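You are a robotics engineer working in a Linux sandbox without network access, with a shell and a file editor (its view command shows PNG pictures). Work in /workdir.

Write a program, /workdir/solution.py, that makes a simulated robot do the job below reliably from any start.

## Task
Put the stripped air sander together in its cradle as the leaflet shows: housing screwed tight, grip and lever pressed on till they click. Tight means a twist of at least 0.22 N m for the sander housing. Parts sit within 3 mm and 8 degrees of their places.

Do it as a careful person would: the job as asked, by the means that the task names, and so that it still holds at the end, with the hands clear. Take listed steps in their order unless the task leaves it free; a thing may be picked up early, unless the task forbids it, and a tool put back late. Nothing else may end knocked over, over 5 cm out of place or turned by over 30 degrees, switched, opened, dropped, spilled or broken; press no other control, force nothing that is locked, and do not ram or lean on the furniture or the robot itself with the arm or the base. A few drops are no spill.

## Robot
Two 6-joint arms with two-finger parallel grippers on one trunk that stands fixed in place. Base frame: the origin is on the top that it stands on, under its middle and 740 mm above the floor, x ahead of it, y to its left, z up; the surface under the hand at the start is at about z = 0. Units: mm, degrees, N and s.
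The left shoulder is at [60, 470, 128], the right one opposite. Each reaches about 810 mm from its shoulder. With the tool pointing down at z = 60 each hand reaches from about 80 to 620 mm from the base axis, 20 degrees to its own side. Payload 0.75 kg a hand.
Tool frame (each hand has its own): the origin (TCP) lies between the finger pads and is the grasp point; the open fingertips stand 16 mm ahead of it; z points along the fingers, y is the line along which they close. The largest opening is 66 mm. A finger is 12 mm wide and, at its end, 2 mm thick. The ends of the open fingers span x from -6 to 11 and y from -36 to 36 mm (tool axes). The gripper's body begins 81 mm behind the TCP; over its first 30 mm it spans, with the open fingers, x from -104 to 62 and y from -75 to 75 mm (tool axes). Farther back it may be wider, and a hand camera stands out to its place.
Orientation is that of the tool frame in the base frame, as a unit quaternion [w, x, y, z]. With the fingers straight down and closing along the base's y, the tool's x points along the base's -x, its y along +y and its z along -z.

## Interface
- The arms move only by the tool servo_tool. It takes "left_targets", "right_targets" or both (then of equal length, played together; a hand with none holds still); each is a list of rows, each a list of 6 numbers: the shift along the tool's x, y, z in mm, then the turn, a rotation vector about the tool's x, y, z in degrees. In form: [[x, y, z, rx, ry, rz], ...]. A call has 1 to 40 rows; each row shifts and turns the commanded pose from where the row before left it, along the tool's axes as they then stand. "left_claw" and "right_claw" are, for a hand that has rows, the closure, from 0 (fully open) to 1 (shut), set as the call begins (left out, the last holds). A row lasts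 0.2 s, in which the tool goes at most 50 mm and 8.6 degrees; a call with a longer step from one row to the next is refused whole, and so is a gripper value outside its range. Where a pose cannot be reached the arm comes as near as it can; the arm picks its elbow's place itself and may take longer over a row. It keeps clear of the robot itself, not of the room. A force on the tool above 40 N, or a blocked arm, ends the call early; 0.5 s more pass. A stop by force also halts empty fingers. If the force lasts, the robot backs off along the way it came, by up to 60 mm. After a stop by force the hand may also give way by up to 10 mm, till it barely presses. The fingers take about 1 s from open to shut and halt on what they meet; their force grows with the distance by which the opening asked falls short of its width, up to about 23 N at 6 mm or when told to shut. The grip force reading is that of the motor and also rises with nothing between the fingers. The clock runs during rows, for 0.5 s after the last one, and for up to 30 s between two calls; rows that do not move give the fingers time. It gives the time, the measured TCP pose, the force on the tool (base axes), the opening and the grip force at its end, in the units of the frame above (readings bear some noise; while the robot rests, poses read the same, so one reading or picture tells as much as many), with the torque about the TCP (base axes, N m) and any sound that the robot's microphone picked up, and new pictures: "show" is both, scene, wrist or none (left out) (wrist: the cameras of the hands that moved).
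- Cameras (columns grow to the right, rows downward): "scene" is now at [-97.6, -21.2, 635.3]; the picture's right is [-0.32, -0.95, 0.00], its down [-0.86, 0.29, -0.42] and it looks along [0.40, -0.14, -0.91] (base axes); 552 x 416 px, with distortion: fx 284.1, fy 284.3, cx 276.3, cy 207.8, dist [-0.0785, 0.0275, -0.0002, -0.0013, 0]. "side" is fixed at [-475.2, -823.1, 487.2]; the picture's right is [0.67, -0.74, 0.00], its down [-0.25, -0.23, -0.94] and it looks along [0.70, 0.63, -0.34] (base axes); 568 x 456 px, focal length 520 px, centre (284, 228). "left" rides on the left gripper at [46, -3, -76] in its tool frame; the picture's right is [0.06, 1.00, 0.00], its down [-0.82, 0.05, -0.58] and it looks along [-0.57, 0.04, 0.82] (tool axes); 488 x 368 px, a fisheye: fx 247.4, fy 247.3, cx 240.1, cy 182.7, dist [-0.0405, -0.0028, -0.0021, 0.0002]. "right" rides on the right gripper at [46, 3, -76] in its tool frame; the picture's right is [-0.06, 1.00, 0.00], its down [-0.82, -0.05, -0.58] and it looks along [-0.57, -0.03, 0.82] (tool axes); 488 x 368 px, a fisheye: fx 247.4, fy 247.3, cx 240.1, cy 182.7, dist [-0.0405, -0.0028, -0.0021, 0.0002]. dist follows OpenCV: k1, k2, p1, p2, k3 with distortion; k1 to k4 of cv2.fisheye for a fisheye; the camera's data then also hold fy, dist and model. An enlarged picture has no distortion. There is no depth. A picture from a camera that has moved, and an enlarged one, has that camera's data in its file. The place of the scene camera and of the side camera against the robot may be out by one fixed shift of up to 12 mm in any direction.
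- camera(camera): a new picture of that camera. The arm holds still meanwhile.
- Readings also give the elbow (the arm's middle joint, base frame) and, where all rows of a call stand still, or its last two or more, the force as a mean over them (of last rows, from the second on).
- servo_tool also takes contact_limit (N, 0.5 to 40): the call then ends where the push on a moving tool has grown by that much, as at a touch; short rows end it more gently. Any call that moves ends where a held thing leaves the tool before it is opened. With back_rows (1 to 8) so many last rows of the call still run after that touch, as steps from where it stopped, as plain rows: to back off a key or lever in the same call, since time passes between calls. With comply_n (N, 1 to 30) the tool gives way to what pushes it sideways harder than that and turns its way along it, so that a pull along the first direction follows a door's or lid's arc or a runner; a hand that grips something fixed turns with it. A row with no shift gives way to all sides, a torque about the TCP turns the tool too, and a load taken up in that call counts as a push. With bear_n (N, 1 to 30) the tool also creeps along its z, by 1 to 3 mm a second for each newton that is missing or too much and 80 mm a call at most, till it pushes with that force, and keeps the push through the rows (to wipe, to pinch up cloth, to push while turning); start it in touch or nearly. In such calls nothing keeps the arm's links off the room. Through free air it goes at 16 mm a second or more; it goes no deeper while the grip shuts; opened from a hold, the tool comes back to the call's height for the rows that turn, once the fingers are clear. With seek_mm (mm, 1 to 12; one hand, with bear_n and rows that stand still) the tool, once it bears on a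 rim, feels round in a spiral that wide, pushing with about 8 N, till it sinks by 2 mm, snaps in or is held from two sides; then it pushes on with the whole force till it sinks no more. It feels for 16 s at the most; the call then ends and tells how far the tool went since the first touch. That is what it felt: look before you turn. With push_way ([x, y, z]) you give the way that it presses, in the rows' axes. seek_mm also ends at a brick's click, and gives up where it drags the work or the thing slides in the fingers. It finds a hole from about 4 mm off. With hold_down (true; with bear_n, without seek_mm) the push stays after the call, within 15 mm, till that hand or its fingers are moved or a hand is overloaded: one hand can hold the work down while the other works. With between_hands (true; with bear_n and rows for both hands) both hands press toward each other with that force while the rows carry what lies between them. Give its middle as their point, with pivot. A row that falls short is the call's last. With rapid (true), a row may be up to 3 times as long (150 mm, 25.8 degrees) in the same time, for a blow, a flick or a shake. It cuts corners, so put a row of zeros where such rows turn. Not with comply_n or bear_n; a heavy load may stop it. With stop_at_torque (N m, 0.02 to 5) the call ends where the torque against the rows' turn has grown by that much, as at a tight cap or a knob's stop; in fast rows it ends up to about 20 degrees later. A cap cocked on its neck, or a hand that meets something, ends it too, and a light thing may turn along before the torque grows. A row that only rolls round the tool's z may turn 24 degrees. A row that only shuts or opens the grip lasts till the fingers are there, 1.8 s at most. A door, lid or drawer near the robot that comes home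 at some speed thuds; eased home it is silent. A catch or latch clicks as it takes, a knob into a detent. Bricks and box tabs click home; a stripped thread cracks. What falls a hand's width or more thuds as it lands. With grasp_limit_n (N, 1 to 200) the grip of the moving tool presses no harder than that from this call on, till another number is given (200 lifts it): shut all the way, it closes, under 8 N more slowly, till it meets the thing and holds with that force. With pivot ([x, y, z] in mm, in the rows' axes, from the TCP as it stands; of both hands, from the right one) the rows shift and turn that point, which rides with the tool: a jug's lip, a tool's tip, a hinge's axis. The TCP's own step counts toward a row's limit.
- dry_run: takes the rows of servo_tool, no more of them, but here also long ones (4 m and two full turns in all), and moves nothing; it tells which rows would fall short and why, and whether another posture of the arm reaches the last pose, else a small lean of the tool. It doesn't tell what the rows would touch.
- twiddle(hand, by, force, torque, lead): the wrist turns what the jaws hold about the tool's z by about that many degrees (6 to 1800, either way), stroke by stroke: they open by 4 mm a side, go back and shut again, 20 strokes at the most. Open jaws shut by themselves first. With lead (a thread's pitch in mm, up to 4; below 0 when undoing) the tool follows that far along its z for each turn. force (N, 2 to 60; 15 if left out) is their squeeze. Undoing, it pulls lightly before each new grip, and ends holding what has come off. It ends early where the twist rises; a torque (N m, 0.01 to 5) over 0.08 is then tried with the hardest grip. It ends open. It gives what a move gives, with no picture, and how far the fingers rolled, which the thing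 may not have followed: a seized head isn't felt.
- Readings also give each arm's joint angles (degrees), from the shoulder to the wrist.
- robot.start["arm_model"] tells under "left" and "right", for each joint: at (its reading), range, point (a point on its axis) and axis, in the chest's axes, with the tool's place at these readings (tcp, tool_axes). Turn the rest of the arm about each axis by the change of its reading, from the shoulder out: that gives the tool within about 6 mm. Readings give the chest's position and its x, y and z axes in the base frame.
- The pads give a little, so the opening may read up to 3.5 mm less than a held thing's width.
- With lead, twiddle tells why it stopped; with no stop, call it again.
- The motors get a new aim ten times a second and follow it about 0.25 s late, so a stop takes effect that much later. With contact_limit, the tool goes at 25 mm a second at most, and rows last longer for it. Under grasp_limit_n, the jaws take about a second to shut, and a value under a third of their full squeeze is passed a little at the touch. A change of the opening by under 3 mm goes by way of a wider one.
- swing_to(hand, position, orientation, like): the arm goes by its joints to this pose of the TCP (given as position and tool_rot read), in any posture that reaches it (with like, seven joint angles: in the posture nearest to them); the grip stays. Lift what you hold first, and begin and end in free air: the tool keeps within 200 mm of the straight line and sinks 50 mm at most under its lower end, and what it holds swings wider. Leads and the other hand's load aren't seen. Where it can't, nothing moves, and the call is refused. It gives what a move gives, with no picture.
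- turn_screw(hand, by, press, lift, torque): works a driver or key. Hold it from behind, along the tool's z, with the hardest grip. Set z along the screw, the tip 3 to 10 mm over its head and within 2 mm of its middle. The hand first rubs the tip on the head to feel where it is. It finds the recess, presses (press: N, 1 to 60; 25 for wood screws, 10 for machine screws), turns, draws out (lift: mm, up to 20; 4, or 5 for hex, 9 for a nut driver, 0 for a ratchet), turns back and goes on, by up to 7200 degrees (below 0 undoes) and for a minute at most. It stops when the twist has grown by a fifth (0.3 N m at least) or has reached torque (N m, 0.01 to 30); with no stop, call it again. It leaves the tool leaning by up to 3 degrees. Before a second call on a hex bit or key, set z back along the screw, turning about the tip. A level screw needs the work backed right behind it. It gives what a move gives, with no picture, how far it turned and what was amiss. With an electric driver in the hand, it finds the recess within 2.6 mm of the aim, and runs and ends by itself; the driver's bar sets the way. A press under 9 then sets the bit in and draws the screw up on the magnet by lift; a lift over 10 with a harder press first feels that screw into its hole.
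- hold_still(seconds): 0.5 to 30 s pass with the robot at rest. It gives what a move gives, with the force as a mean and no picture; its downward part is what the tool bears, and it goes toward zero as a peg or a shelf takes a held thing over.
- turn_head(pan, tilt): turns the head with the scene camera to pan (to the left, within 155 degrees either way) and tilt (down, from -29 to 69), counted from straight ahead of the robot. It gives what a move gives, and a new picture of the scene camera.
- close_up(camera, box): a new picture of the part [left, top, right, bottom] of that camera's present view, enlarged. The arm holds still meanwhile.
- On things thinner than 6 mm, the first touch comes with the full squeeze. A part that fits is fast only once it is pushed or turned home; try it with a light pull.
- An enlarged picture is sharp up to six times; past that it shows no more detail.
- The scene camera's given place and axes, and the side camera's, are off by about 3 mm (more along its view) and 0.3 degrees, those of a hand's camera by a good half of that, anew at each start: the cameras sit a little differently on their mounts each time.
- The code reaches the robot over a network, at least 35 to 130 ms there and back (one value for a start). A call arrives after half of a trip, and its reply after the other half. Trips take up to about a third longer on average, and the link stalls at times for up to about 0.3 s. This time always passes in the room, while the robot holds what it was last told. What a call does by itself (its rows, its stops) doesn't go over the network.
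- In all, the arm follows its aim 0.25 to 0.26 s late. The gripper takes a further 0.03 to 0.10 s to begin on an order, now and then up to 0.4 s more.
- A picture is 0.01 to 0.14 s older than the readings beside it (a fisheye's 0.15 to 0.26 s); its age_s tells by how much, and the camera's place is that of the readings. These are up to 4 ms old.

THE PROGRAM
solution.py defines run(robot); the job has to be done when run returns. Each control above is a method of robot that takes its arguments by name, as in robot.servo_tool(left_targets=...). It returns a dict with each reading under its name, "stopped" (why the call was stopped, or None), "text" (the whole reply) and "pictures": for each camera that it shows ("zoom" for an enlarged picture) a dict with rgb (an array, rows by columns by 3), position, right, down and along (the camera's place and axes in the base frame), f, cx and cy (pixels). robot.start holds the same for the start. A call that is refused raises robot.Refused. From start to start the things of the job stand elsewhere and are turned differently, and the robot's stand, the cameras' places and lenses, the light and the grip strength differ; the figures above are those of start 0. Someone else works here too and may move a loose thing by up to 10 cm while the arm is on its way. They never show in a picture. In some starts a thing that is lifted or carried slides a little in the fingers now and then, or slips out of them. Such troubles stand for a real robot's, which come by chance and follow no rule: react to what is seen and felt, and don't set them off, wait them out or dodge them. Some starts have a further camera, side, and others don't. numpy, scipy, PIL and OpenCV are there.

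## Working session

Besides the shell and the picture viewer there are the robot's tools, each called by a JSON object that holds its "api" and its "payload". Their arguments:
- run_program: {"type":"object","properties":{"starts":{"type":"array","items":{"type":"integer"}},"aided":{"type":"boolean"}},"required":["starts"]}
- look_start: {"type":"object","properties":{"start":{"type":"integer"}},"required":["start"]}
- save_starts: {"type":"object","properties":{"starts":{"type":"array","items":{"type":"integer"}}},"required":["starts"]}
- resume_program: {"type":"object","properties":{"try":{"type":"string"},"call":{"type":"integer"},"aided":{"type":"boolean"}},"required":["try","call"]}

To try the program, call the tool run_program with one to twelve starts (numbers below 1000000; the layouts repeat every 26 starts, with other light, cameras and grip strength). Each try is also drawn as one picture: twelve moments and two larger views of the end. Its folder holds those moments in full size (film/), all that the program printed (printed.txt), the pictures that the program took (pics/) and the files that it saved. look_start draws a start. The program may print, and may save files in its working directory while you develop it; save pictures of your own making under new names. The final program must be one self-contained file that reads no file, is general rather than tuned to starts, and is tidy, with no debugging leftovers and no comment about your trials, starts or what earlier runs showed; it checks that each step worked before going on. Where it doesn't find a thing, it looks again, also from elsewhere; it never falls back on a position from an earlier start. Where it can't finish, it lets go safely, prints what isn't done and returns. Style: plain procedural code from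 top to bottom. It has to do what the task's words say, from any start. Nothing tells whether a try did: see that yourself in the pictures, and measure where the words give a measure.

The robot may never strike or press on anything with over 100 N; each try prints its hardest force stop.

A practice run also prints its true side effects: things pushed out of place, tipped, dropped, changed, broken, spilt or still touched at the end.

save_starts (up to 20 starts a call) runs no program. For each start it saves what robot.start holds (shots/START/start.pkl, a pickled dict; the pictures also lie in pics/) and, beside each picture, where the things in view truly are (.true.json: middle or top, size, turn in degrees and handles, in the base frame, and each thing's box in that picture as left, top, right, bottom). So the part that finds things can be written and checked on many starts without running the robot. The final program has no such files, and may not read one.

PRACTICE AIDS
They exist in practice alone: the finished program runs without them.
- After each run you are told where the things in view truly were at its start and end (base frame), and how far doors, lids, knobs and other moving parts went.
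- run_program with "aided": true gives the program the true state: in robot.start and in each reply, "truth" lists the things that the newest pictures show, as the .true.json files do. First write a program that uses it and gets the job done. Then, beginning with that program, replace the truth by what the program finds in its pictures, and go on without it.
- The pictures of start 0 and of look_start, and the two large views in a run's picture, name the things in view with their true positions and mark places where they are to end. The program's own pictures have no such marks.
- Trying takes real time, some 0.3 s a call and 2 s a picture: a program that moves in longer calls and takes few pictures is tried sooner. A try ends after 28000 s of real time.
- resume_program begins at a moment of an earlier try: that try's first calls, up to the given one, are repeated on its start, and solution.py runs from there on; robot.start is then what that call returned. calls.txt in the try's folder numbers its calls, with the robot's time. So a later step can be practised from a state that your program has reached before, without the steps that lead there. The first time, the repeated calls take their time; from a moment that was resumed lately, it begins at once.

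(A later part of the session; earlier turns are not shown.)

View /workdir/tmp/a.png

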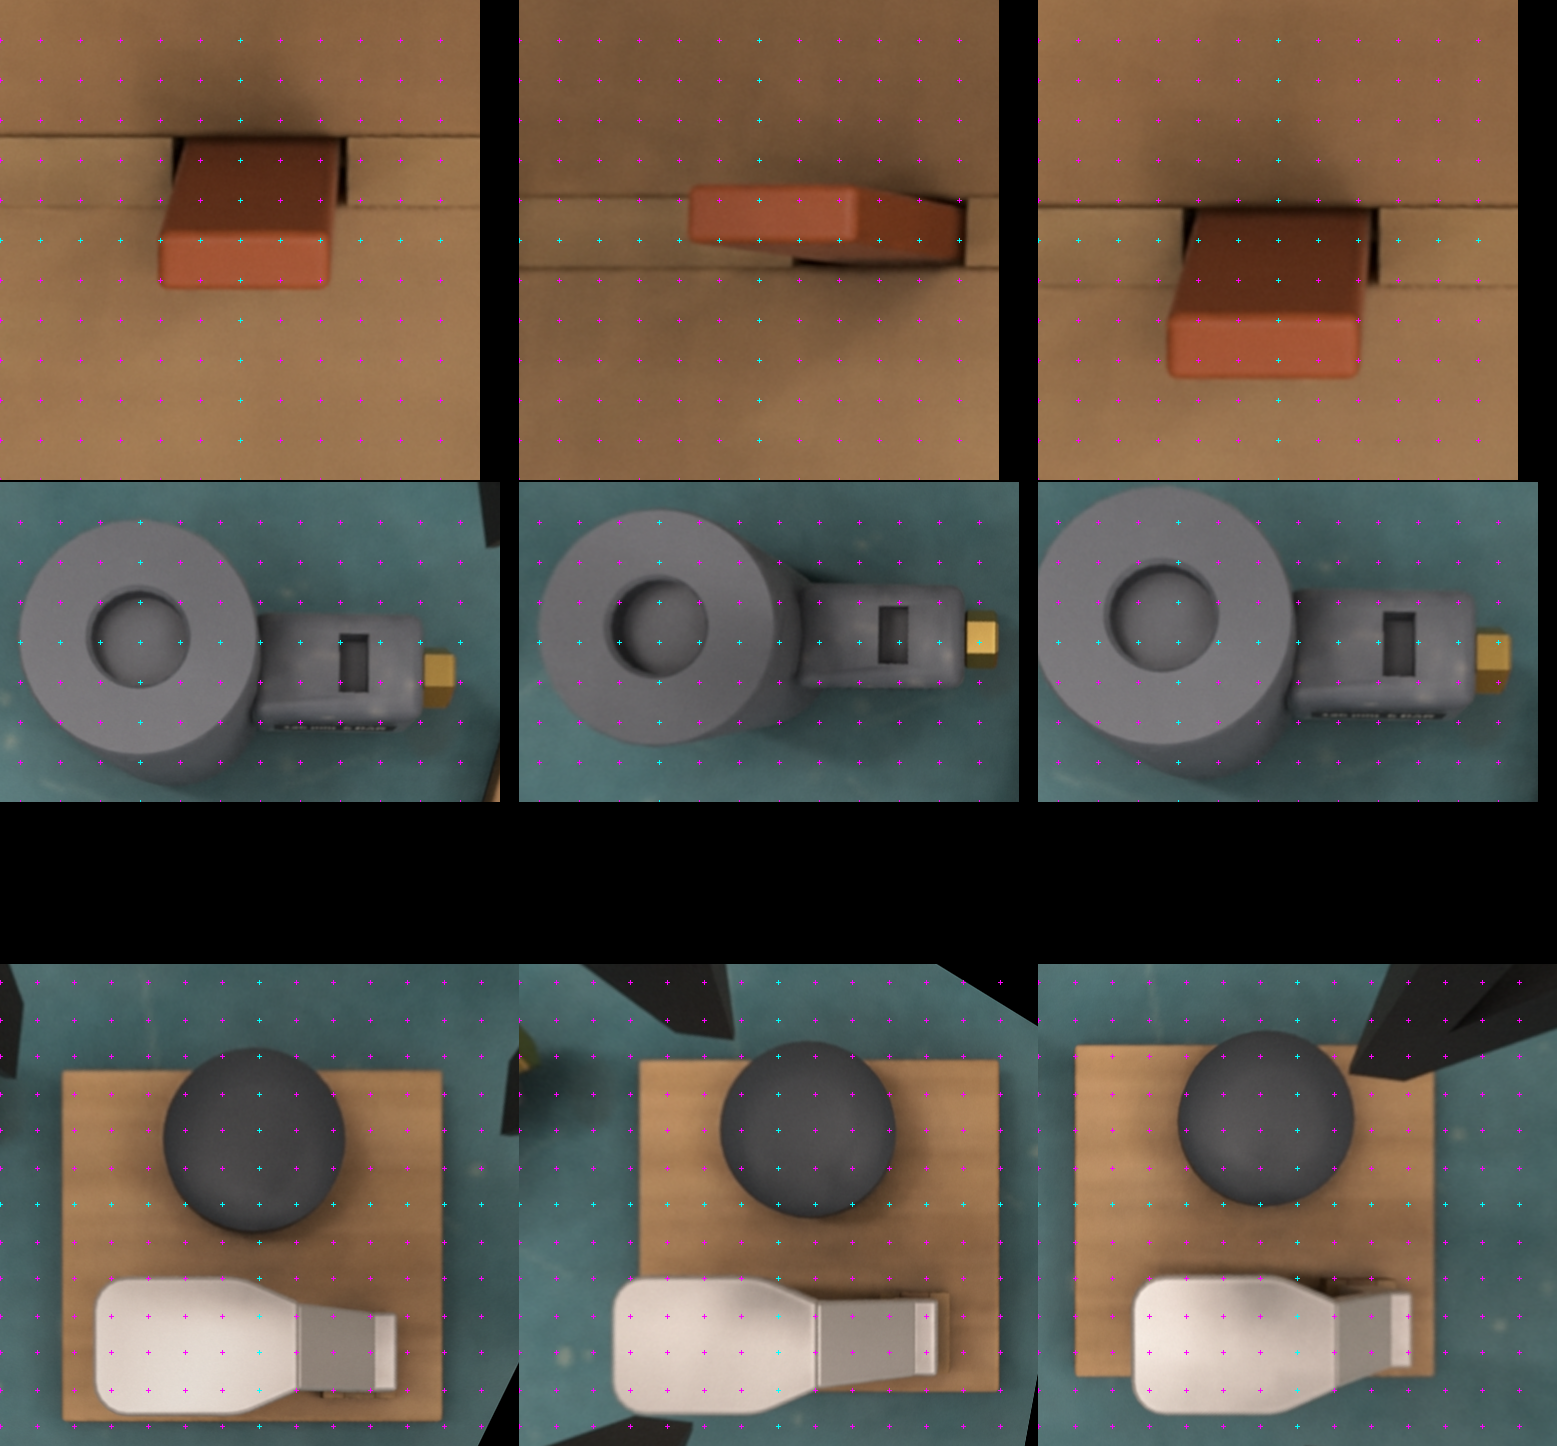

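```bash
cd /workdir; ls; cat devlib.py; cat ba.py; ls runs shots start0 start0/pics
```

```text
ba.py
body.py
devlib.py
mont.py
pics
plot.py
runs
shots
solution.py
start0
t1.py
t2.py
t3.py
t4.py
t5.py
t6.py
t7.py
t8.py
tmp
import numpy as np, pickle, cv2
from PIL import Image
from scipy.spatial.transform import Rotation as Rot
np.set_printoptions(precision=2, suppress=True, linewidth=200)
def Rq(q): return Rot.from_quat([q[1],q[2],q[3],q[0]]).as_matrix()
def qR(R):
    q=Rot.from_matrix(R).as_quat(); return [float(q[3]),float(q[0]),float(q[1]),float(q[2])]
def rx(a): return Rot.from_euler('x',a,degrees=True).as_matrix()
def ry(a): return Rot.from_euler('y',a,degrees=True).as_matrix()
def rz(a): return Rot.from_euler('z',a,degrees=True).as_matrix()
def rv(v): return Rot.from_rotvec(v,degrees=True).as_matrix()
def vr(R): return Rot.from_matrix(R).as_rotvec(degrees=True)
def down(yaw,lean=0): return rz(yaw)@ry(180-lean)
SIDE={'left':-1,'right':1}
def fk(h,q):
    s=SIDE[h]; p=np.array([60.,-470*s,128])
    R=rz(s*q[0])@ry(q[1]); p=p+R@[60,0,300]
    R=R@ry(q[2]); p=p+R@[0,0,300]
    R=R@rz(s*q[3])@ry(q[4])@rz(s*q[5]); return p+R@[0,0,199.8],R
def ik(h,p,R):
    s=SIDE[h]; w=np.asarray(p,float)-R@[0,0,199.8]-[60.,-470*s,128]
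    a=np.degrees(np.arctan2(w[1],w[0])); r=np.hypot(w[0],w[1]); d=np.linalg.norm(w); L1=np.hypot(60,300)
    c=(d*d-L1*L1-300**2)/(2*L1*300)
    if abs(c)>1: return None
    e=np.arccos(c); up=np.arctan2(r,w[2])-np.arctan2(300*np.sin(e),L1+300*np.cos(e))
    q2=np.degrees(up-np.arctan2(60,300)); q4=np.degrees(e+np.arctan2(60,300))
    M=(rz(a)@ry(q2+q4)).T@R
    z1,y,z2=Rot.from_matrix(M).as_euler('ZYZ',degrees=True)
    return np.array([s*a,q2,q4,s*z1,y,s*z2])
def joints(r,h): return np.delete(np.array(r[h+'_joint angles'],float),2)
def pose(r,h): return np.array(r[h+'_position'],float),Rq(r[h+'_tool_rot'])
def rows_between(p0,R0,p1,R1,mm=30,deg=7):
    v=vr(R0.T@R1); n=int(max(1,np.ceil(np.linalg.norm(p1-p0)/mm),np.ceil(np.linalg.norm(v)/deg)))
    rows=[]
    for k in range(n):
        Rk=R0@rv(v*k/n); rows.append([float(x) for x in list(Rk.T@(p1-p0)/n)+list(v/n)])
    return rows
def project(cam,P):
    d=np.asarray(P,float)-cam['position']
    x,y,z=d@cam['right'],d@cam['down'],d@cam['along']
    m=cam.get('model')
    if m=='fisheye':
        r=np.hypot(x,y)+1e-12; t=np.arctan2(r,z); k=cam['dist']
        s=t*(1+k[0]*t**2+k[1]*t**4+k[2]*t**6+k[3]*t**8)/r; u,v=x*s,y*s
    else:
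        u,v=x/z,y/z
        if m=='radial':
            k1,k2,p1,p2,k3=cam['dist']; r2=u*u+v*v; s=1+k1*r2+k2*r2**2+k3*r2**3
            u,v=u*s+2*p1*u*v+p2*(r2+2*u*u),v*s+p1*(r2+2*v*v)+2*p2*u*v
    return np.stack([cam['cx']+cam['f']*u,cam['cy']+cam.get('fy',cam['f'])*v],-1)
def rows_of(poses):
    return [[float(x) for x in list(R0.T@(p1-p0))+list(vr(R0.T@R1))] for (p0,R0),(p1,R1) in zip(poses,poses[1:])]
def path(h,a,b,mm=30,deg=7):
    qa,qb=ik(h,*a),ik(h,*b)
    n=int(max(1,np.ceil(np.linalg.norm(b[0]-a[0])/mm)))
    while True:
        P=[(a[0]+(b[0]-a[0])*t,fk(h,qa+(qb-qa)*t)[1]) for t in np.linspace(0,1,n+1)]
        rows=rows_of(P)
        if max(np.linalg.norm(r[3:]) for r in rows)<=deg: return rows
        n+=1
"""dev tool: joint fit of model dimensions and camera poses"""
from devlib import *
from scipy.optimize import least_squares
def T_(R=np.eye(3),p=(0,0,0)):
    T=np.eye(4); T[:3,:3]=R; T[:3,3]=p; return T
def camT(c): 
    R=np.stack([c['right'],c['down'],c['along']],1); U,_,V=np.linalg.svd(R); return T_(U@V,c['position'])
def proj(c,T,P):
    d=(P-T[:3,3])@T[:3,:3]
    return project(dict(c,position=np.zeros(3),right=np.array([1.,0,0]),down=np.array([0,1.,0]),along=np.array([0,0,1.])),d)
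def circ(r,z,c=(0,0),n=72):
    a=np.linspace(0,2*np.pi,n,endpoint=False); return np.stack([c[0]+r*np.cos(a),c[1]+r*np.sin(a),0*a+z],1),np.stack([-np.sin(a),np.cos(a),0*a],1)
def poly(pts,n=20,closed=True):
    pts=np.array(pts,float); P=[];Tn=[]
    for a,b in zip(pts,np.roll(pts,-1,0) if closed else pts[1:]):
        t=np.linspace(.08,.92,n)[:,None]; P.append(a+(b-a)*t); Tn.append(np.tile((b-a)/np.linalg.norm(b-a),(n,1)))
    return np.vstack(P),np.vstack(Tn)
def rect(x0,x1,y0,y1,z,n=20): return poly([[x0,y0,z],[x1,y0,z],[x1,y1,z],[x0,y1,z]],n)
def draw(c,T,model,scale=2,extra=None):
    im=cv2.resize(c['rgb'],None,fx=scale,fy=scale,interpolation=cv2.INTER_CUBIC)
    for e in model:
        P=e[0]; ok=((P-T[:3,3])@T[:3,2])>5
        for u in proj(c,T,P[ok]):
            if np.abs(u).max()<2000: cv2.circle(im,tuple(int(x) for x in ((u+.5-OFF)*scale-.5)*16),12,(255,0,255),-1,cv2.LINE_AA,4)
    return im
OFF=0.5
def search(c,T,e,L,sig=1.0):
    """e=(P,tangent,weights rgb or None); returns offset to strongest edge along outward normal"""
    P,Tn,w=e[:3]
    u=proj(c,T,P); t=proj(c,T,P+.05*Tn)-u; t/=np.linalg.norm(t,axis=1)[:,None]; n=np.stack([-t[:,1],t[:,0]],1)
    key=('b',sig)
    if key not in c: c[key]=cv2.GaussianBlur(c['rgb'].astype(np.float32),(0,0),sig)
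    s=np.arange(-L-1,L+1.01,.5); prof=0
    for k in (-1.5,0,1.5):
        g=(u[:,None]+s[None,:,None]*n[:,None]+k*t[:,None]-OFF).astype(np.float32)
        prof=prof+cv2.remap(c[key],g[...,0],g[...,1],cv2.INTER_CUBIC,borderMode=cv2.BORDER_REPLICATE)/3
    d=prof[:,2:]-prof[:,:-2]; s=s[1:-1]
    G=np.linalg.norm(d,axis=2) if w is None else -(d@np.array(w,float))
    Gw=G*np.exp(-.5*(s/L)**2); i=np.clip(Gw.argmax(1),1,len(s)-2); r=np.arange(len(i))
    a,b,cc=G[r,i-1],G[r,i],G[r,i+1]; off=s[i]+.5*np.clip(.5*(a-cc)/np.minimum(a-2*b+cc,-1e-6),-1,1)
    H,W=c['rgb'].shape[:2]
    ok=(b>3)&(i>1)&(i<len(s)-2)&(u[:,0]>3)&(u[:,1]>3)&(u[:,0]<W-4)&(u[:,1]<H-4)&(((P-T[:3,3])@T[:3,2])>5)
    return u+off[:,None]*n,n,ok
def bundle(groups,mk,par,free,ranges,fixpose=(),verbose=True,fs=.5):
    """groups: list of [T, [cams]]"""
    for L in ranges:
        obs=[]; C0=[g[0][:3,3].copy() for g in groups]
        for gi,(T,cams) in enumerate(groups):
            for c in cams:
                for ei,e in enumerate(mk(par,C0[gi])):
                    u,n,ok=search(c,T,e,L,max(.8,L/8))
                    if len(e)>3: ok&=e[3]
                    obs.append((gi,c,ei,u[ok],n[ok],ok))
        mov=[g for g in range(len(groups)) if g not in fixpose]
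        def unpack(x):
            p=dict(par); p.update({k:par[k]+x[i] for i,k in enumerate(free)}); Ts=[g[0] for g in groups]
            for j,g in enumerate(mov):
                y=x[len(free)+6*j:][:6]; Ts[g]=T_(rv(y[3:]),y[:3])@Ts[g]
            return p,Ts
        def res(x):
            p,Ts=unpack(x); M=[mk(p,C) for C in C0]
            return np.concatenate([((proj(c,Ts[gi],M[gi][ei][0][ok])-u)*n).sum(1) for gi,c,ei,u,n,ok in obs]+[x*.02])
        x=np.zeros(len(free)+6*len(mov))
        for it in range(2):
            r0=res(x); J=np.stack([(res(x+1e-3*d)-r0)/1e-3 for d in np.eye(len(x))],1); dx=np.zeros(len(x))
            for k in range(12):
                r=r0+J@dx; w=1/(1+(r/max(fs,L/5))**2)**2 if k else np.ones(len(r)); w[-len(x):]=1
                dx=-np.linalg.solve((J.T*w)@J,(J.T*w)@r0)
            x+=dx
        r=res(x); par,Ts=unpack(x)
        for g,T in zip(groups,Ts): g[0]=T
        if verbose: print('L',L,'n',len(r),'med',np.median(np.abs(r)).round(3),'inl',(np.abs(r)<.7).mean().round(2))
    return par
def groups_of(run,prefix):
    LOG=pickle.load(open(f'runs/{run}/log.pkl','rb')); G={}
    for tag,h,cmd,r in LOG:
        if tag[0] in prefix and tag[1].isdigit():
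            c=r['pictures'].get('zoom') or r['pictures'][h]
            G.setdefault(tag[:2],dict(cams=[],r=r,h=h))['cams'].append(c)
    return G

def sil(r,z0,z1,C,c=(0,0),n=12):
    d=np.array(C[:2])-c; a=np.arctan2(d[1],d[0]); b=np.arccos(min(1,r/np.linalg.norm(d))); P=[];T=[]
    for s in (1,-1):
        z=np.linspace(z0,z1,n); P.append(np.stack([0*z+c[0]+r*np.cos(a+s*b),0*z+c[1]+r*np.sin(a+s*b),z],1)); T.append(np.tile([0,0,s*1.],(n,1)))
    return np.vstack(P),np.vstack(T)
def facing(P,C,c=(0,0),thr=0):
    n=P[:,:2]-c; n=n/np.linalg.norm(n,axis=1)[:,None]; v=C-P; v=v/np.linalg.norm(v,axis=1)[:,None]
    return (n*v[:,:2]).sum(1)
def ortho(c,T,x0,x1,y0,y1,z,ppm=12,grid=5,F=np.eye(4)):
    X,Y=np.meshgrid(np.arange(x0,x1,1/ppm),np.arange(y1,y0,-1/ppm)); P=np.stack([X,Y,0*X+z],-1).reshape(-1,3)@F[:3,:3].T+F[:3,3]
    u=(proj(c,T,P)-OFF).reshape(X.shape+(2,)).astype(np.float32); im=cv2.remap(c['rgb'],u[...,0],u[...,1],cv2.INTER_CUBIC)
    if grid:
        for x in np.arange(np.ceil(x0/grid),x1/grid)*grid:
            for y in np.arange(np.ceil(y0/grid),y1/grid)*grid:
                cv2.drawMarker(im,(int(round((x-x0)*ppm)),int(round((y1-y)*ppm))),(255,0,255) if x and y else (0,255,255),0,5)
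    return im
runs:
001_start0
003_start0
004_start0
005_start0
006_start0
007_start0
007_start3
008_start0
008_start3
009_start0
010_start0

shots:
0
1
10
11
12
2
3
4
5
6
7
8
9

start0:
pics

start0/pics:
000_left.json
000_left.png
000_right.json
000_right.png
000_scene.json
000_scene.png
000_side.json
000_side.png
```

View /workdir/start0/pics/000_scene.png

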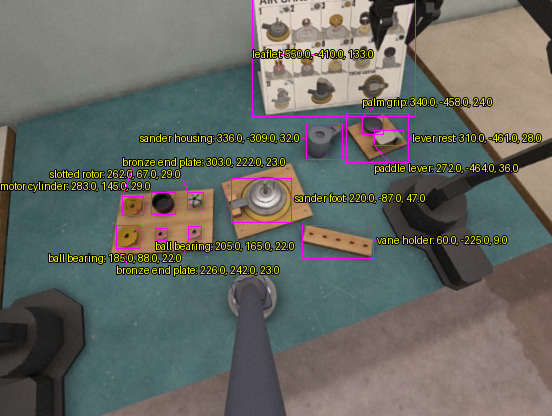

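```bash
cd /workdir; ls runs/005_start0 runs/005_start0/pics runs/006_start0/pics tmp pics; cat body.py; cat shots/0/pics/*scene.true.json | head -c 5000; ls shots/0 shots/0/pics
```

```text
pics:

runs/005_start0:
F0a.png
F0b.png
F1a.png
F1b.png
F2a.png
F2b.png
F3a.png
F3b.png
F4a.png
F4b.png
F5a.png
F5b.png
F6a.png
F6b.png
H1a.png
L1a.png
P0a.png
P1a.png
P2a.png
P3a.png
P4a.png
T0a.png
V0a.png
V0b.png
V1a.png
V1b.png
V2a.png
V2b.png
calls.txt
film
film.png
log.pkl
pics
printed.txt
sf0.png
sf1.png
solution.py

runs/005_start0/pics:
000_left.json
000_left.png
000_right.json
000_right.png
000_scene.json
000_scene.png
000_side.json
000_side.png
001_zoom.json
001_zoom.png
002_zoom.json
002_zoom.png
004_right.json
004_right.png
005_zoom.json
005_zoom.png
006_zoom.json
006_zoom.png
007_right.json
007_right.png
009_zoom.json
009_zoom.png
010_zoom.json
010_zoom.png
011_right.json
011_right.png
012_zoom.json
012_zoom.png
013_zoom.json
013_zoom.png
014_right.json
014_right.png
016_zoom.json
016_zoom.png
017_zoom.json
017_zoom.png
018_right.json
018_right.png
019_zoom.json
019_zoom.png
020_zoom.json
020_zoom.png
021_right.json
021_right.png
022_zoom.json
022_zoom.png
023_zoom.json
023_zoom.png
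024_right.json
024_right.png
026_zoom.json
026_zoom.png
027_zoom.json
027_zoom.png
029_right.json
029_right.png
030_zoom.json
030_zoom.png
031_zoom.json
031_zoom.png
032_right.json
032_right.png
034_zoom.json
034_zoom.png
035_zoom.json
035_zoom.png
036_right.json
036_right.png
037_zoom.json
037_zoom.png
038_zoom.json
038_zoom.png
041_right.json
041_right.png
042_right.json
042_right.png
043_zoom.json
043_zoom.png
044_right.json
044_right.png
047_right.json
047_right.png
048_right.json
048_right.png
050_zoom.json
050_zoom.png
051_right.json
051_right.png
053_right.json
053_right.png
056_left.json
056_left.png
057_zoom.json
057_zoom.png
058_left.json
058_left.png
059_zoom.json
059_zoom.png
060_left.json
060_left.png
062_zoom.json
062_zoom.png
063_left.json
063_left.png
064_zoom.json
064_zoom.png
065_left.json
065_left.png
066_zoom.json
066_zoom.png
067_left.json
067_left.png
069_zoom.json
069_zoom.png

runs/006_start0/pics:
000_left.json
000_left.png
000_right.json
000_right.png
000_scene.json
000_scene.png
000_side.json
000_side.png
001_zoom.json
001_zoom.png
002_zoom.json
002_zoom.png
004_right.json
004_right.png
005_zoom.json
005_zoom.png
006_zoom.json
006_zoom.png
007_right.json
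007_right.png
009_zoom.json
009_zoom.png
010_zoom.json
010_zoom.png
011_right.json
011_right.png
012_zoom.json
012_zoom.png
013_zoom.json
013_zoom.png
014_right.json
014_right.png
016_zoom.json
016_zoom.png
017_zoom.json
017_zoom.png
018_right.json
018_right.png
019_zoom.json
019_zoom.png
020_zoom.json
020_zoom.png
021_right.json
021_right.png
023_zoom.json
023_zoom.png
024_zoom.json
024_zoom.png
025_right.json
025_right.png
026_zoom.json
026_zoom.png
027_zoom.json
027_zoom.png
030_right.json
030_right.png
031_zoom.json
031_zoom.png
032_zoom.json
032_zoom.png
033_right.json
033_right.png
035_zoom.json
035_zoom.png
036_zoom.json
036_zoom.png
037_right.json
037_right.png
038_zoom.json
038_zoom.png
039_zoom.json
039_zoom.png
042_right.json
042_right.png
043_zoom.json
043_zoom.png
044_right.json
044_right.png
046_zoom.json
046_zoom.png
047_right.json
047_right.png
048_zoom.json
048_zoom.png
051_right.json
051_right.png
052_zoom.json
052_zoom.png
053_right.json
053_right.png
055_zoom.json
055_zoom.png
056_right.json
056_right.png
058_zoom.json
058_zoom.png
059_right.json
059_right.png
060_zoom.json
060_zoom.png

tmp:
F.pkl
VLH.pkl
a.png
b.png
o.txt
def run(robot):
    LOG=[]; cmd={}; H=('left','right')
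    def show(tag,r):
        LOG.append((tag,{h:cmd[h].copy() for h in cmd},{k:v for k,v in r.items() if k not in('truth',)}))
    def swing(h,p,R):
        cmd[h]=ik(h,np.array(p,float),R)
        r=robot.swing_to(hand=h,position=[float(x) for x in p],orientation=qR(R)); return r
    def goq(dqs,tag,**kw):
        a={}
        for h in H:
            Q=[cmd[h]]+[q0[h]+d for d in dqs]; a[h+'_targets']=rows_of([fk(h,q) for q in Q]); cmd[h]=Q[-1]
        r=robot.servo_tool(**a,**kw); show(tag,r); return r
    def raw(rows,tag,**kw):
        r=robot.servo_tool(left_targets=rows,right_targets=rows,**kw); show(tag,r)
    def cart(ds,tag,**kw):
        a={}
        for h in H:
            p,R=fk(h,cmd[h]); A=rz(SIDE[h]*q0[h][0]); P=[(p,R)]
            for d in ds: P.append((P[-1][0]+A@d,R))
            a[h+'_targets']=rows_of(P); cmd[h]=ik(h,*P[-1])
        r=robot.servo_tool(**a,**kw); show(tag,r); return r
    for way in ([0,0,-1.],[0,1.,0],[1.,0,0]):
        w=np.array(way)
        swing('right',np.array([230,-170,250 if w[2] else 180])-rz(62)@w*[50,50,0],down(62,0)); swing('left',np.array([310,50,250 if w[2] else 180])-rz(-61)@w*[50,50,0],down(-61,18)); q0=dict(cmd)
        cart([w*4]*5,'pre')
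        for st in (.2,.5,1.):
            for k in range(10): cart([w*st],f'{way} {st}')
        for st in (.1,.25,.5):
            for k in range(7): cart([w*st]*8,f'{way} 8x{st}')
    pickle.dump(LOG,open('log.pkl','wb'))
{"time_s": 0.0, "things": [{"name": "ball bearing", "centre": [185.0, 88.0, 22.0], "size": [28.0, 28.0, 8.0], "yaw": -105.0, "tilt": 0, "foot_top_z": [18.0, 26.0], "box": [188, 226, 201, 239]}, {"name": "ball bearing", "centre": [205.0, 165.0, 22.0], "size": [28.0, 28.0, 8.0], "yaw": -105.0, "tilt": 0, "foot_top_z": [18.0, 26.0], "box": [155, 228, 167, 240]}, {"name": "bronze end plate", "centre": [226.0, 242.0, 23.0], "size": [50.0, 50.0, 9.0], "yaw": -75.0, "tilt": 180, "foot_top_z": [18.0, 27.0], "box": [116, 225, 139, 248]}, {"name": "motor cylinder", "centre": [283.0, 145.0, 29.0], "size": [50.0, 50.0, 22.0], "yaw": -80.0, "tilt": 0, "foot_top_z": [18.0, 40.0], "box": [151, 192, 175, 214]}, {"name": "slotted rotor", "centre": [262.0, 67.0, 29.0], "size": [32.0, 32.0, 22.0], "yaw": -95.0, "tilt": 0, "foot_top_z": [18.0, 40.0], "box": [187, 192, 203, 209]}, {"name": "bronze end plate", "centre": [303.0, 222.0, 23.0], "size": [50.0, 50.0, 9.0], "yaw": -145.0, "tilt": 0, "foot_top_z": [18.0, 27.0], "box": [122, 196, 143, 215]}, {"name": "rotor vane", "centre": [94.0, -171.0, 21.0], "size": [9.0, 3.0, 21.0], "yaw": -122.0, "tilt": 0, "foot_top_z": [10.0, 31.0]}, {"name": "sander housing", "centre": [336.0, -309.0, 32.0], "size": [116.0, 60.0, 64.0], "yaw": -68.0, "tilt": 0, "foot_top_z": [0.0, 64.0], "box": [306, 123, 342, 159]}, {"name": "palm grip", "centre": [340.0, -458.0, 24.0], "size": [58.0, 58.0, 19.0], "yaw": -84.0, "tilt": 0, "foot_top_z": [14.0, 33.0], "box": [362, 116, 383, 134]}, {"name": "paddle lever", "centre": [272.0, -464.0, 36.0], "size":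 [88.0, 38.0, 48.0], "yaw": -84.0, "tilt": 0, "foot_top_z": [13.0, 60.0], "box": [374, 130, 403, 145]}, {"name": "lever rest", "centre": [310.0, -461.0, 28.0], "size": [130.0, 120.0, 55.0], "yaw": -84.0, "tilt": 0, "foot_top_z": [0.0, 55.0], "box": [346, 113, 408, 162]}, {"name": "leaflet", "centre": [550.0, -410.0, 133.0], "size": [420.0, 193.0, 265.0], "yaw": -100.0, "tilt": 0, "foot_top_z": [0.0, 265.0], "box": [252, -8, 415, 116]}, {"name": "sander foot", "centre": [220.0, -87.0, 47.0], "size": [151.0, 126.0, 94.0], "yaw": -90.0, "tilt": 0, "foot_top_z": [0.0, 94.0], "box": [231, 178, 291, 222]}, {"name": "vane holder", "centre": [60.0, -225.0, 9.0], "size": [160.0, 40.0, 17.0], "yaw": -122.0, "tilt": 0, "foot_top_z": [0.0, 17.0], "box": [302, 225, 373, 258]}]}shots/0:
pics
start.pkl

shots/0/pics:
000_left.json
000_left.png
000_left.true.json
000_right.json
000_right.png
000_right.true.json
000_scene.json
000_scene.png
000_scene.true.json
000_side.json
000_side.png
000_side.true.json
```

```bash
cd /workdir; cat t4.py; cat t7.py; cat t8.py; cat mont.py
```

```text
from ba import *
from mont import mont
G=groups_of('006_start0','F')
TF=T_(rz(-90),[220,-100,0])
def mk(p,C): return [rect(-p['a'],p['a'],-p['b'],p['b'],p['h'],40)+([1,0,-.5],), circ(p['rp'],p['zp'],(p['x'],p['y']),120)+([.5,.5,-.7],)]
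par=dict(a=95,b=80,h=12,rp=61.6,zp=10.7,x=0,y=0,rb=26,zb=48,rk=14.5,rs=5,zs=94,rt=4,xp=20.5,yp=0,rpin=2,zpin=85,rpt=1,rsk=52,zsk=27)
gs=[[np.linalg.inv(TF)@camT(g['cams'][0]),g['cams'][:1]] for g in G.values()]
bundle(gs,lambda p,C:mk(p,C)[:1],par,[],[30,20,10,6])
bundle(gs,mk,par,[],[6,4])
for g,h in zip(gs,G.values()): g[1]=h['cams']
par=bundle(gs,mk,par,['rp','zp'],[8,5,3,3]); print(par)
def mk2(p,C):
    return [circ(p['rb'],p['zb'])+(None,),circ(p['rk'],p['zb'],n=48)+(None,),circ(p['rt'],p['zs'],n=24)+(None,),sil(p['rs'],55,90,C)+(None,),
      sil(p['rpin'],55,80,C,(p['xp'],p['yp']))+(None,),circ(p['rpt'],p['zpin'],(p['xp'],p['yp']),12)+(None,)]
g2=[[g[0],g[1][2:]] for g in gs]
par=bundle(g2,mk2,par,['rb','zb','rk','rs','zs','rt','xp','yp','rpin','zpin','rpt'],[8,5,4,3,3],fixpose=range(9)); print({k:round(float(v),2) for k,v in par.items()})
ims=[]
for (T,cams),g in zip(gs,G.values()):
    ims.append(draw(cams[2],T,mk(par,T[:3,3])+mk2(par,T[:3,3]),1))
    Tr=camT(cams[0]); Tt=TF@T; p,R=pose(g['r'],'right'); E=Tt@np.linalg.inv(Tr)
    print(joints(g['r'],'right'),'dTCP',E[:3,:3]@p+E[:3,3]-p,'dR',vr(E[:3,:3]),'in tool',R.T@vr(E[:3,:3]))
mont(ims[1:],'tmp/a.png',3,1.2)
pickle.dump((gs,par),open('tmp/F.pkl','wb'))
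from ba import *
from mont import mont
G=groups_of('005_start0','TP')
TF=T_(rz(-105),[244,155,0])
par=dict(a=118,b=80,h=11.35,rr1=11.3,rr0=7.5,zb=26,rb=13.2,rbh=5.5,rp=24.8,zp=27,rh=6,xp=20.5,rph=2.7,rk=14.8,zc=40,rc=24.8,rci=20.3,ec=-2.5,rro=15.8,rrh=6,w=2,ri=6.8,
  y1=30,y2=25,y3=10,y4=-40)
S=dict(b1=(80,-40),b2=(0,-40),p1=(-80,-40),c=(0,40),r=(80,40),p2=(-80,40))
for k,v in S.items(): par[k+'x'],par[k+'y']=v
def at(p,k,yaw,es):
    R=rz(yaw); return [(e[0]@R.T+[p[k+'x'],p[k+'y'],0],e[1]@R.T)+tuple(e[2:]) for e in es]
def board(p,C): return [rect(-p['a'],p['a'],-p['b'],p['b'],p['h'],40)+([1,0,-.5],)]
def mk(p,C):
    M=board(p,C)
    for k in('b1','b2'): M+=at(p,k,0,[circ(p['rr1'],p['zb'],n=36)+([0,-.7,-.7],),circ(p['rr0'],p['zb'],n=24)+([0,.7,.7],),circ(p['rb'],p['zb'],n=36)+([.3,.5,.5],),circ(p['rbh'],p['zb'],n=24)+([-.5,-.5,-.5],)])
    M+=at(p,'p1',p['y1'],[circ(p['rp'],p['zp'])+([.7,.7,0],),circ(p['rh'],p['zp'],n=24)+([-.7,-.7,0],),circ(p['rph'],p['zp'],(p['xp'],0),16)+([-.7,-.7,0],)])
    M+=at(p,'p2',p['y4'],[circ(p['rp'],p['zp'])+([.7,.7,0],),circ(p['rk'],p['zp'],n=36)+([-.7,-.7,0],),circ(p['rph'],p['zp'],(p['xp'],0),16)+([-.7,-.7,0],)])
    M+=at(p,'c',p['y2'],[circ(p['rc'],p['zc'])+(None,),circ(p['rci'],p['zc'],(p['ec'],0))+([-.5,-.5,-.5],),circ(p['rph'],p['zc'],(p['xp'],0),16)+([-.5,-.5,-.5],)])
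    M+=at(p,'r',p['y3'],[circ(p['rro'],p['zc'],n=50)+([.3,.5,.6],),circ(p['rrh'],p['zc'],n=24)+([-.5,-.5,-.5],)])
    for i in range(5): M+=at(p,'r',p['y3']+72*i,[poly([[15.5,p['w'],p['zc']],[p['ri'],p['w'],p['zc']],[p['ri'],-p['w'],p['zc']],[15.5,-p['w'],p['zc']]],5,False)+([-.5,-.5,-.5],)])
    return M
gs=[[np.linalg.inv(TF)@camT(g['cams'][0]),g['cams'][:1]] for g in G.values()]
par=bundle(gs[:1],board,par,[],[30,20,10,6])
E=gs[0][0]@np.linalg.inv(np.linalg.inv(TF)@camT(G['T0']['cams'][0]))
for g in gs[1:]: g[0]=E@g[0]
bundle(gs,board,par,[],[15,10])
bundle(gs,mk,par,['a','b'],[10,6,4])
for g,h in zip(gs,G.values()): g[1]=h['cams']
free=[k for k in par if k not in('b1x','b1y','p2x','p2y','zb')]
par=bundle(gs,mk,par,['a','b'],[8,5]); par=bundle(gs,mk,par,free,[8,5,4,3,3]); print({k:round(float(v),2) for k,v in par.items()})
ims=[]
for (T,cams),g in zip(gs,G.values()):
    ims.append(draw(cams[1],T,mk(par,T[:3,3]),1))
    Tr=camT(cams[0]); Tt=TF@T; p,R=pose(g['r'],'left'); E=Tt@np.linalg.inv(Tr)
    print(joints(g['r'],'left'),'dTCP',E[:3,:3]@p+E[:3,3]-p,'dR',vr(E[:3,:3]),'in tool',R.T@vr(E[:3,:3]))
mont(ims,'tmp/a.png',3,1.1)
from plot import plot
import ba
par.update(a=120,b=80,h=11.4,zb=26,zp=27,zc=40,b2x=0,b2y=-40,p1x=-80,p1y=-40,cx=0,cy=40,rx=80,ry=40,y1=30,y2=25,y3=10+36,y4=-40,w=2.3,ri=6.5,rh=6.1,rph=2.9,rci=19.6,rrh=5.9)
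def mk3(p,C):
    M=mk(p,C); return M[:-5]+[(e[0],-e[1],e[2]) for e in M[-5:]]
for off in (0,.5):
    ba.OFF=off
    p2=bundle(gs,mk3,par,[k for k in par if k[0] in 'rwe' and k not in('rx','ry')]+['h','y3'],[6,4,3,3]); print(off,{k:round(float(v),2) for k,v in p2.items() if k[0] in 'rwehy'})
ims=[];pl=[]
for gi,k,yaw,z,r in [(1,'b1',0,26,15),(2,'p1',30,27,26),(3,'c',25,40,26),(4,'r',10,40,18),(5,'p2',-40,27,26)]:
    T,cams=gs[gi]; F=T_(rz(yaw),[par[k+'x'],par[k+'y'],0])
    ims.append(ortho(cams[1],T,-r,r,-r,r,z,260/r,5,F))
    rr=np.arange(0,r,.05); a=np.linspace(0,2*np.pi,90); P=np.stack([np.outer(rr,np.cos(a))+(-2.8 if k=='c' else 0),np.outer(rr,np.sin(a)),np.full((len(rr),90),z)],-1).reshape(-1,3)@F[:3,:3].T+F[:3,3]
    u=(proj(cams[1],T,P)-ba.OFF).reshape(len(rr),90,2).astype(np.float32); g=np.median(cv2.remap(cams[1]['rgb'],u[...,0],u[...,1],1)[...,1].astype(float),1); d=np.gradient(np.convolve(g,np.ones(3)/3,'same'))
    print(k,[(round(rr[i],2),round(d[i])) for i in range(3,len(d)-3) if abs(d[i])>3 and abs(d[i])==np.abs(d[i-3:i+4]).max()])
mont(ims,'tmp/a.png',3,1)
from ba import *
from mont import mont
G=groups_of('006_start0','FVHL'); gs,_=pickle.load(open('tmp/F.pkl','rb'))
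TF=T_(rz(-90),[220,-100,-.62])
def camm(g,x):
    p,R=pose(g['r'],'right'); q=joints(g['r'],'right'); M=np.linalg.inv(T_(R,p))@camT(g['cams'][0]); p0,R0=fk('right',q); p1,R1=fk('right',q+x[:6])
    return T_(R1,p1)@np.linalg.inv(T_(R0,p0))@T_(R,p)@T_(rv(x[9:12]),x[6:9])@M
def res(x):
    r=[]
    for k,(T,_) in enumerate(gs):
        A=camm(G[f'F{k}'],x); B=TF@T; r+=list(A[:3,3]-B[:3,3])+list(3*vr(A[:3,:3]@B[:3,:3].T))
    return np.r_[r,x[:9]*.1,x[9:]]
x=least_squares(res,np.zeros(12)).x; print(x); print(res(x)[:42].reshape(7,6))
def fitb(keys,F,mk,par,free):
    g=[[np.linalg.inv(F)@camm(G[k],x),G[k]['cams'][:1]] for k in keys]; g0=[a[0].copy() for a in g]
    bundle(g,mk,par,[],[8,5],verbose=False)
    for a,k in zip(g,keys): a[1]=G[k]['cams']
    par=bundle(g,mk,par,free,[8,5,3,3],verbose=False); print({k:round(float(v),2) for k,v in par.items()})
    for a,b in zip(g,g0): print('  shift',a[0][:3,3]-b[:3,3],vr(a[0][:3,:3]@b[:3,:3].T))
    return g,par
def mkv(p,C):
    M=[rect(-p['a'],p['a'],-p['b'],p['b'],p['h'],30)+([1,0,-.5],)]
    for i in range(-2,3): M.append(rect(32*i-p['l'],32*i+p['l'],-p['t'],p['t'],p['z'],6)+(None,))
    return M
gv,pv=fitb(['V0','V1','V2'],T_(rz(-122),[60,-225,0]),mkv,dict(a=80,b=20,h=16.5,l=4.4,t=1.4,z=31),['b','l','t','z'])
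gl,pl=fitb(['L0','L1','L2','L3'],T_(rz(-84),[310,-461,0]),lambda p,C:[rect(-p['a'],p['a'],-p['b'],p['b'],11.4,30)+([1,0,-.5],)],dict(a=65,b=60),['b'])
gh=[[np.linalg.inv(T_(rz(-68),[336-28*np.cos(np.radians(-68)),-309-28*np.sin(np.radians(-68)),0]))@camm(G[k],x),G[k]['cams']] for k in('H0','H1','H2')]
pickle.dump((gv,gl,gh,x),open('tmp/VLH.pkl','wb'))
ims=[ortho(gv[1][1][2],gv[1][0],-12,12,-12,12,31,20,2),ortho(gv[2][1][2],gv[2][0],-12,12,-12,12,31,20,2),ortho(gv[1][1][2],gv[1][0],-12,12,-12,12,17,20,2)]
ims+=[ortho(g[1][1],g[0],-35,90,-40,40,z,4,10) for g,z in((gh[0],64),(gh[1],64),(gh[0],46))]
ims+=[ortho(g[1][1],g[0],-70,70,-65,65,z,3.7,10) for g,z in((gl[0],60),(gl[1],60),(gl[2],60))]
mont(ims,'tmp/a.png',3)
import sys
from PIL import Image
def mont(files, out, cols=2, scale=1.0):
    ims=[Image.open(f).convert('RGB') if isinstance(f,str) else Image.fromarray(f) for f in files]
    ims=[i.resize((int(i.width*scale),int(i.height*scale)),Image.LANCZOS) for i in ims]
    w=max(i.width for i in ims); h=max(i.height for i in ims)
    rows=(len(ims)+cols-1)//cols
    M=Image.new('RGB',(w*cols,h*rows))
    for k,i in enumerate(ims): M.paste(i,((k%cols)*w,(k//cols)*h))
    M.save(out)
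if __name__=='__main__':
    mont(sys.argv[4:], sys.argv[1], int(sys.argv[2]), float(sys.argv[3]))
```

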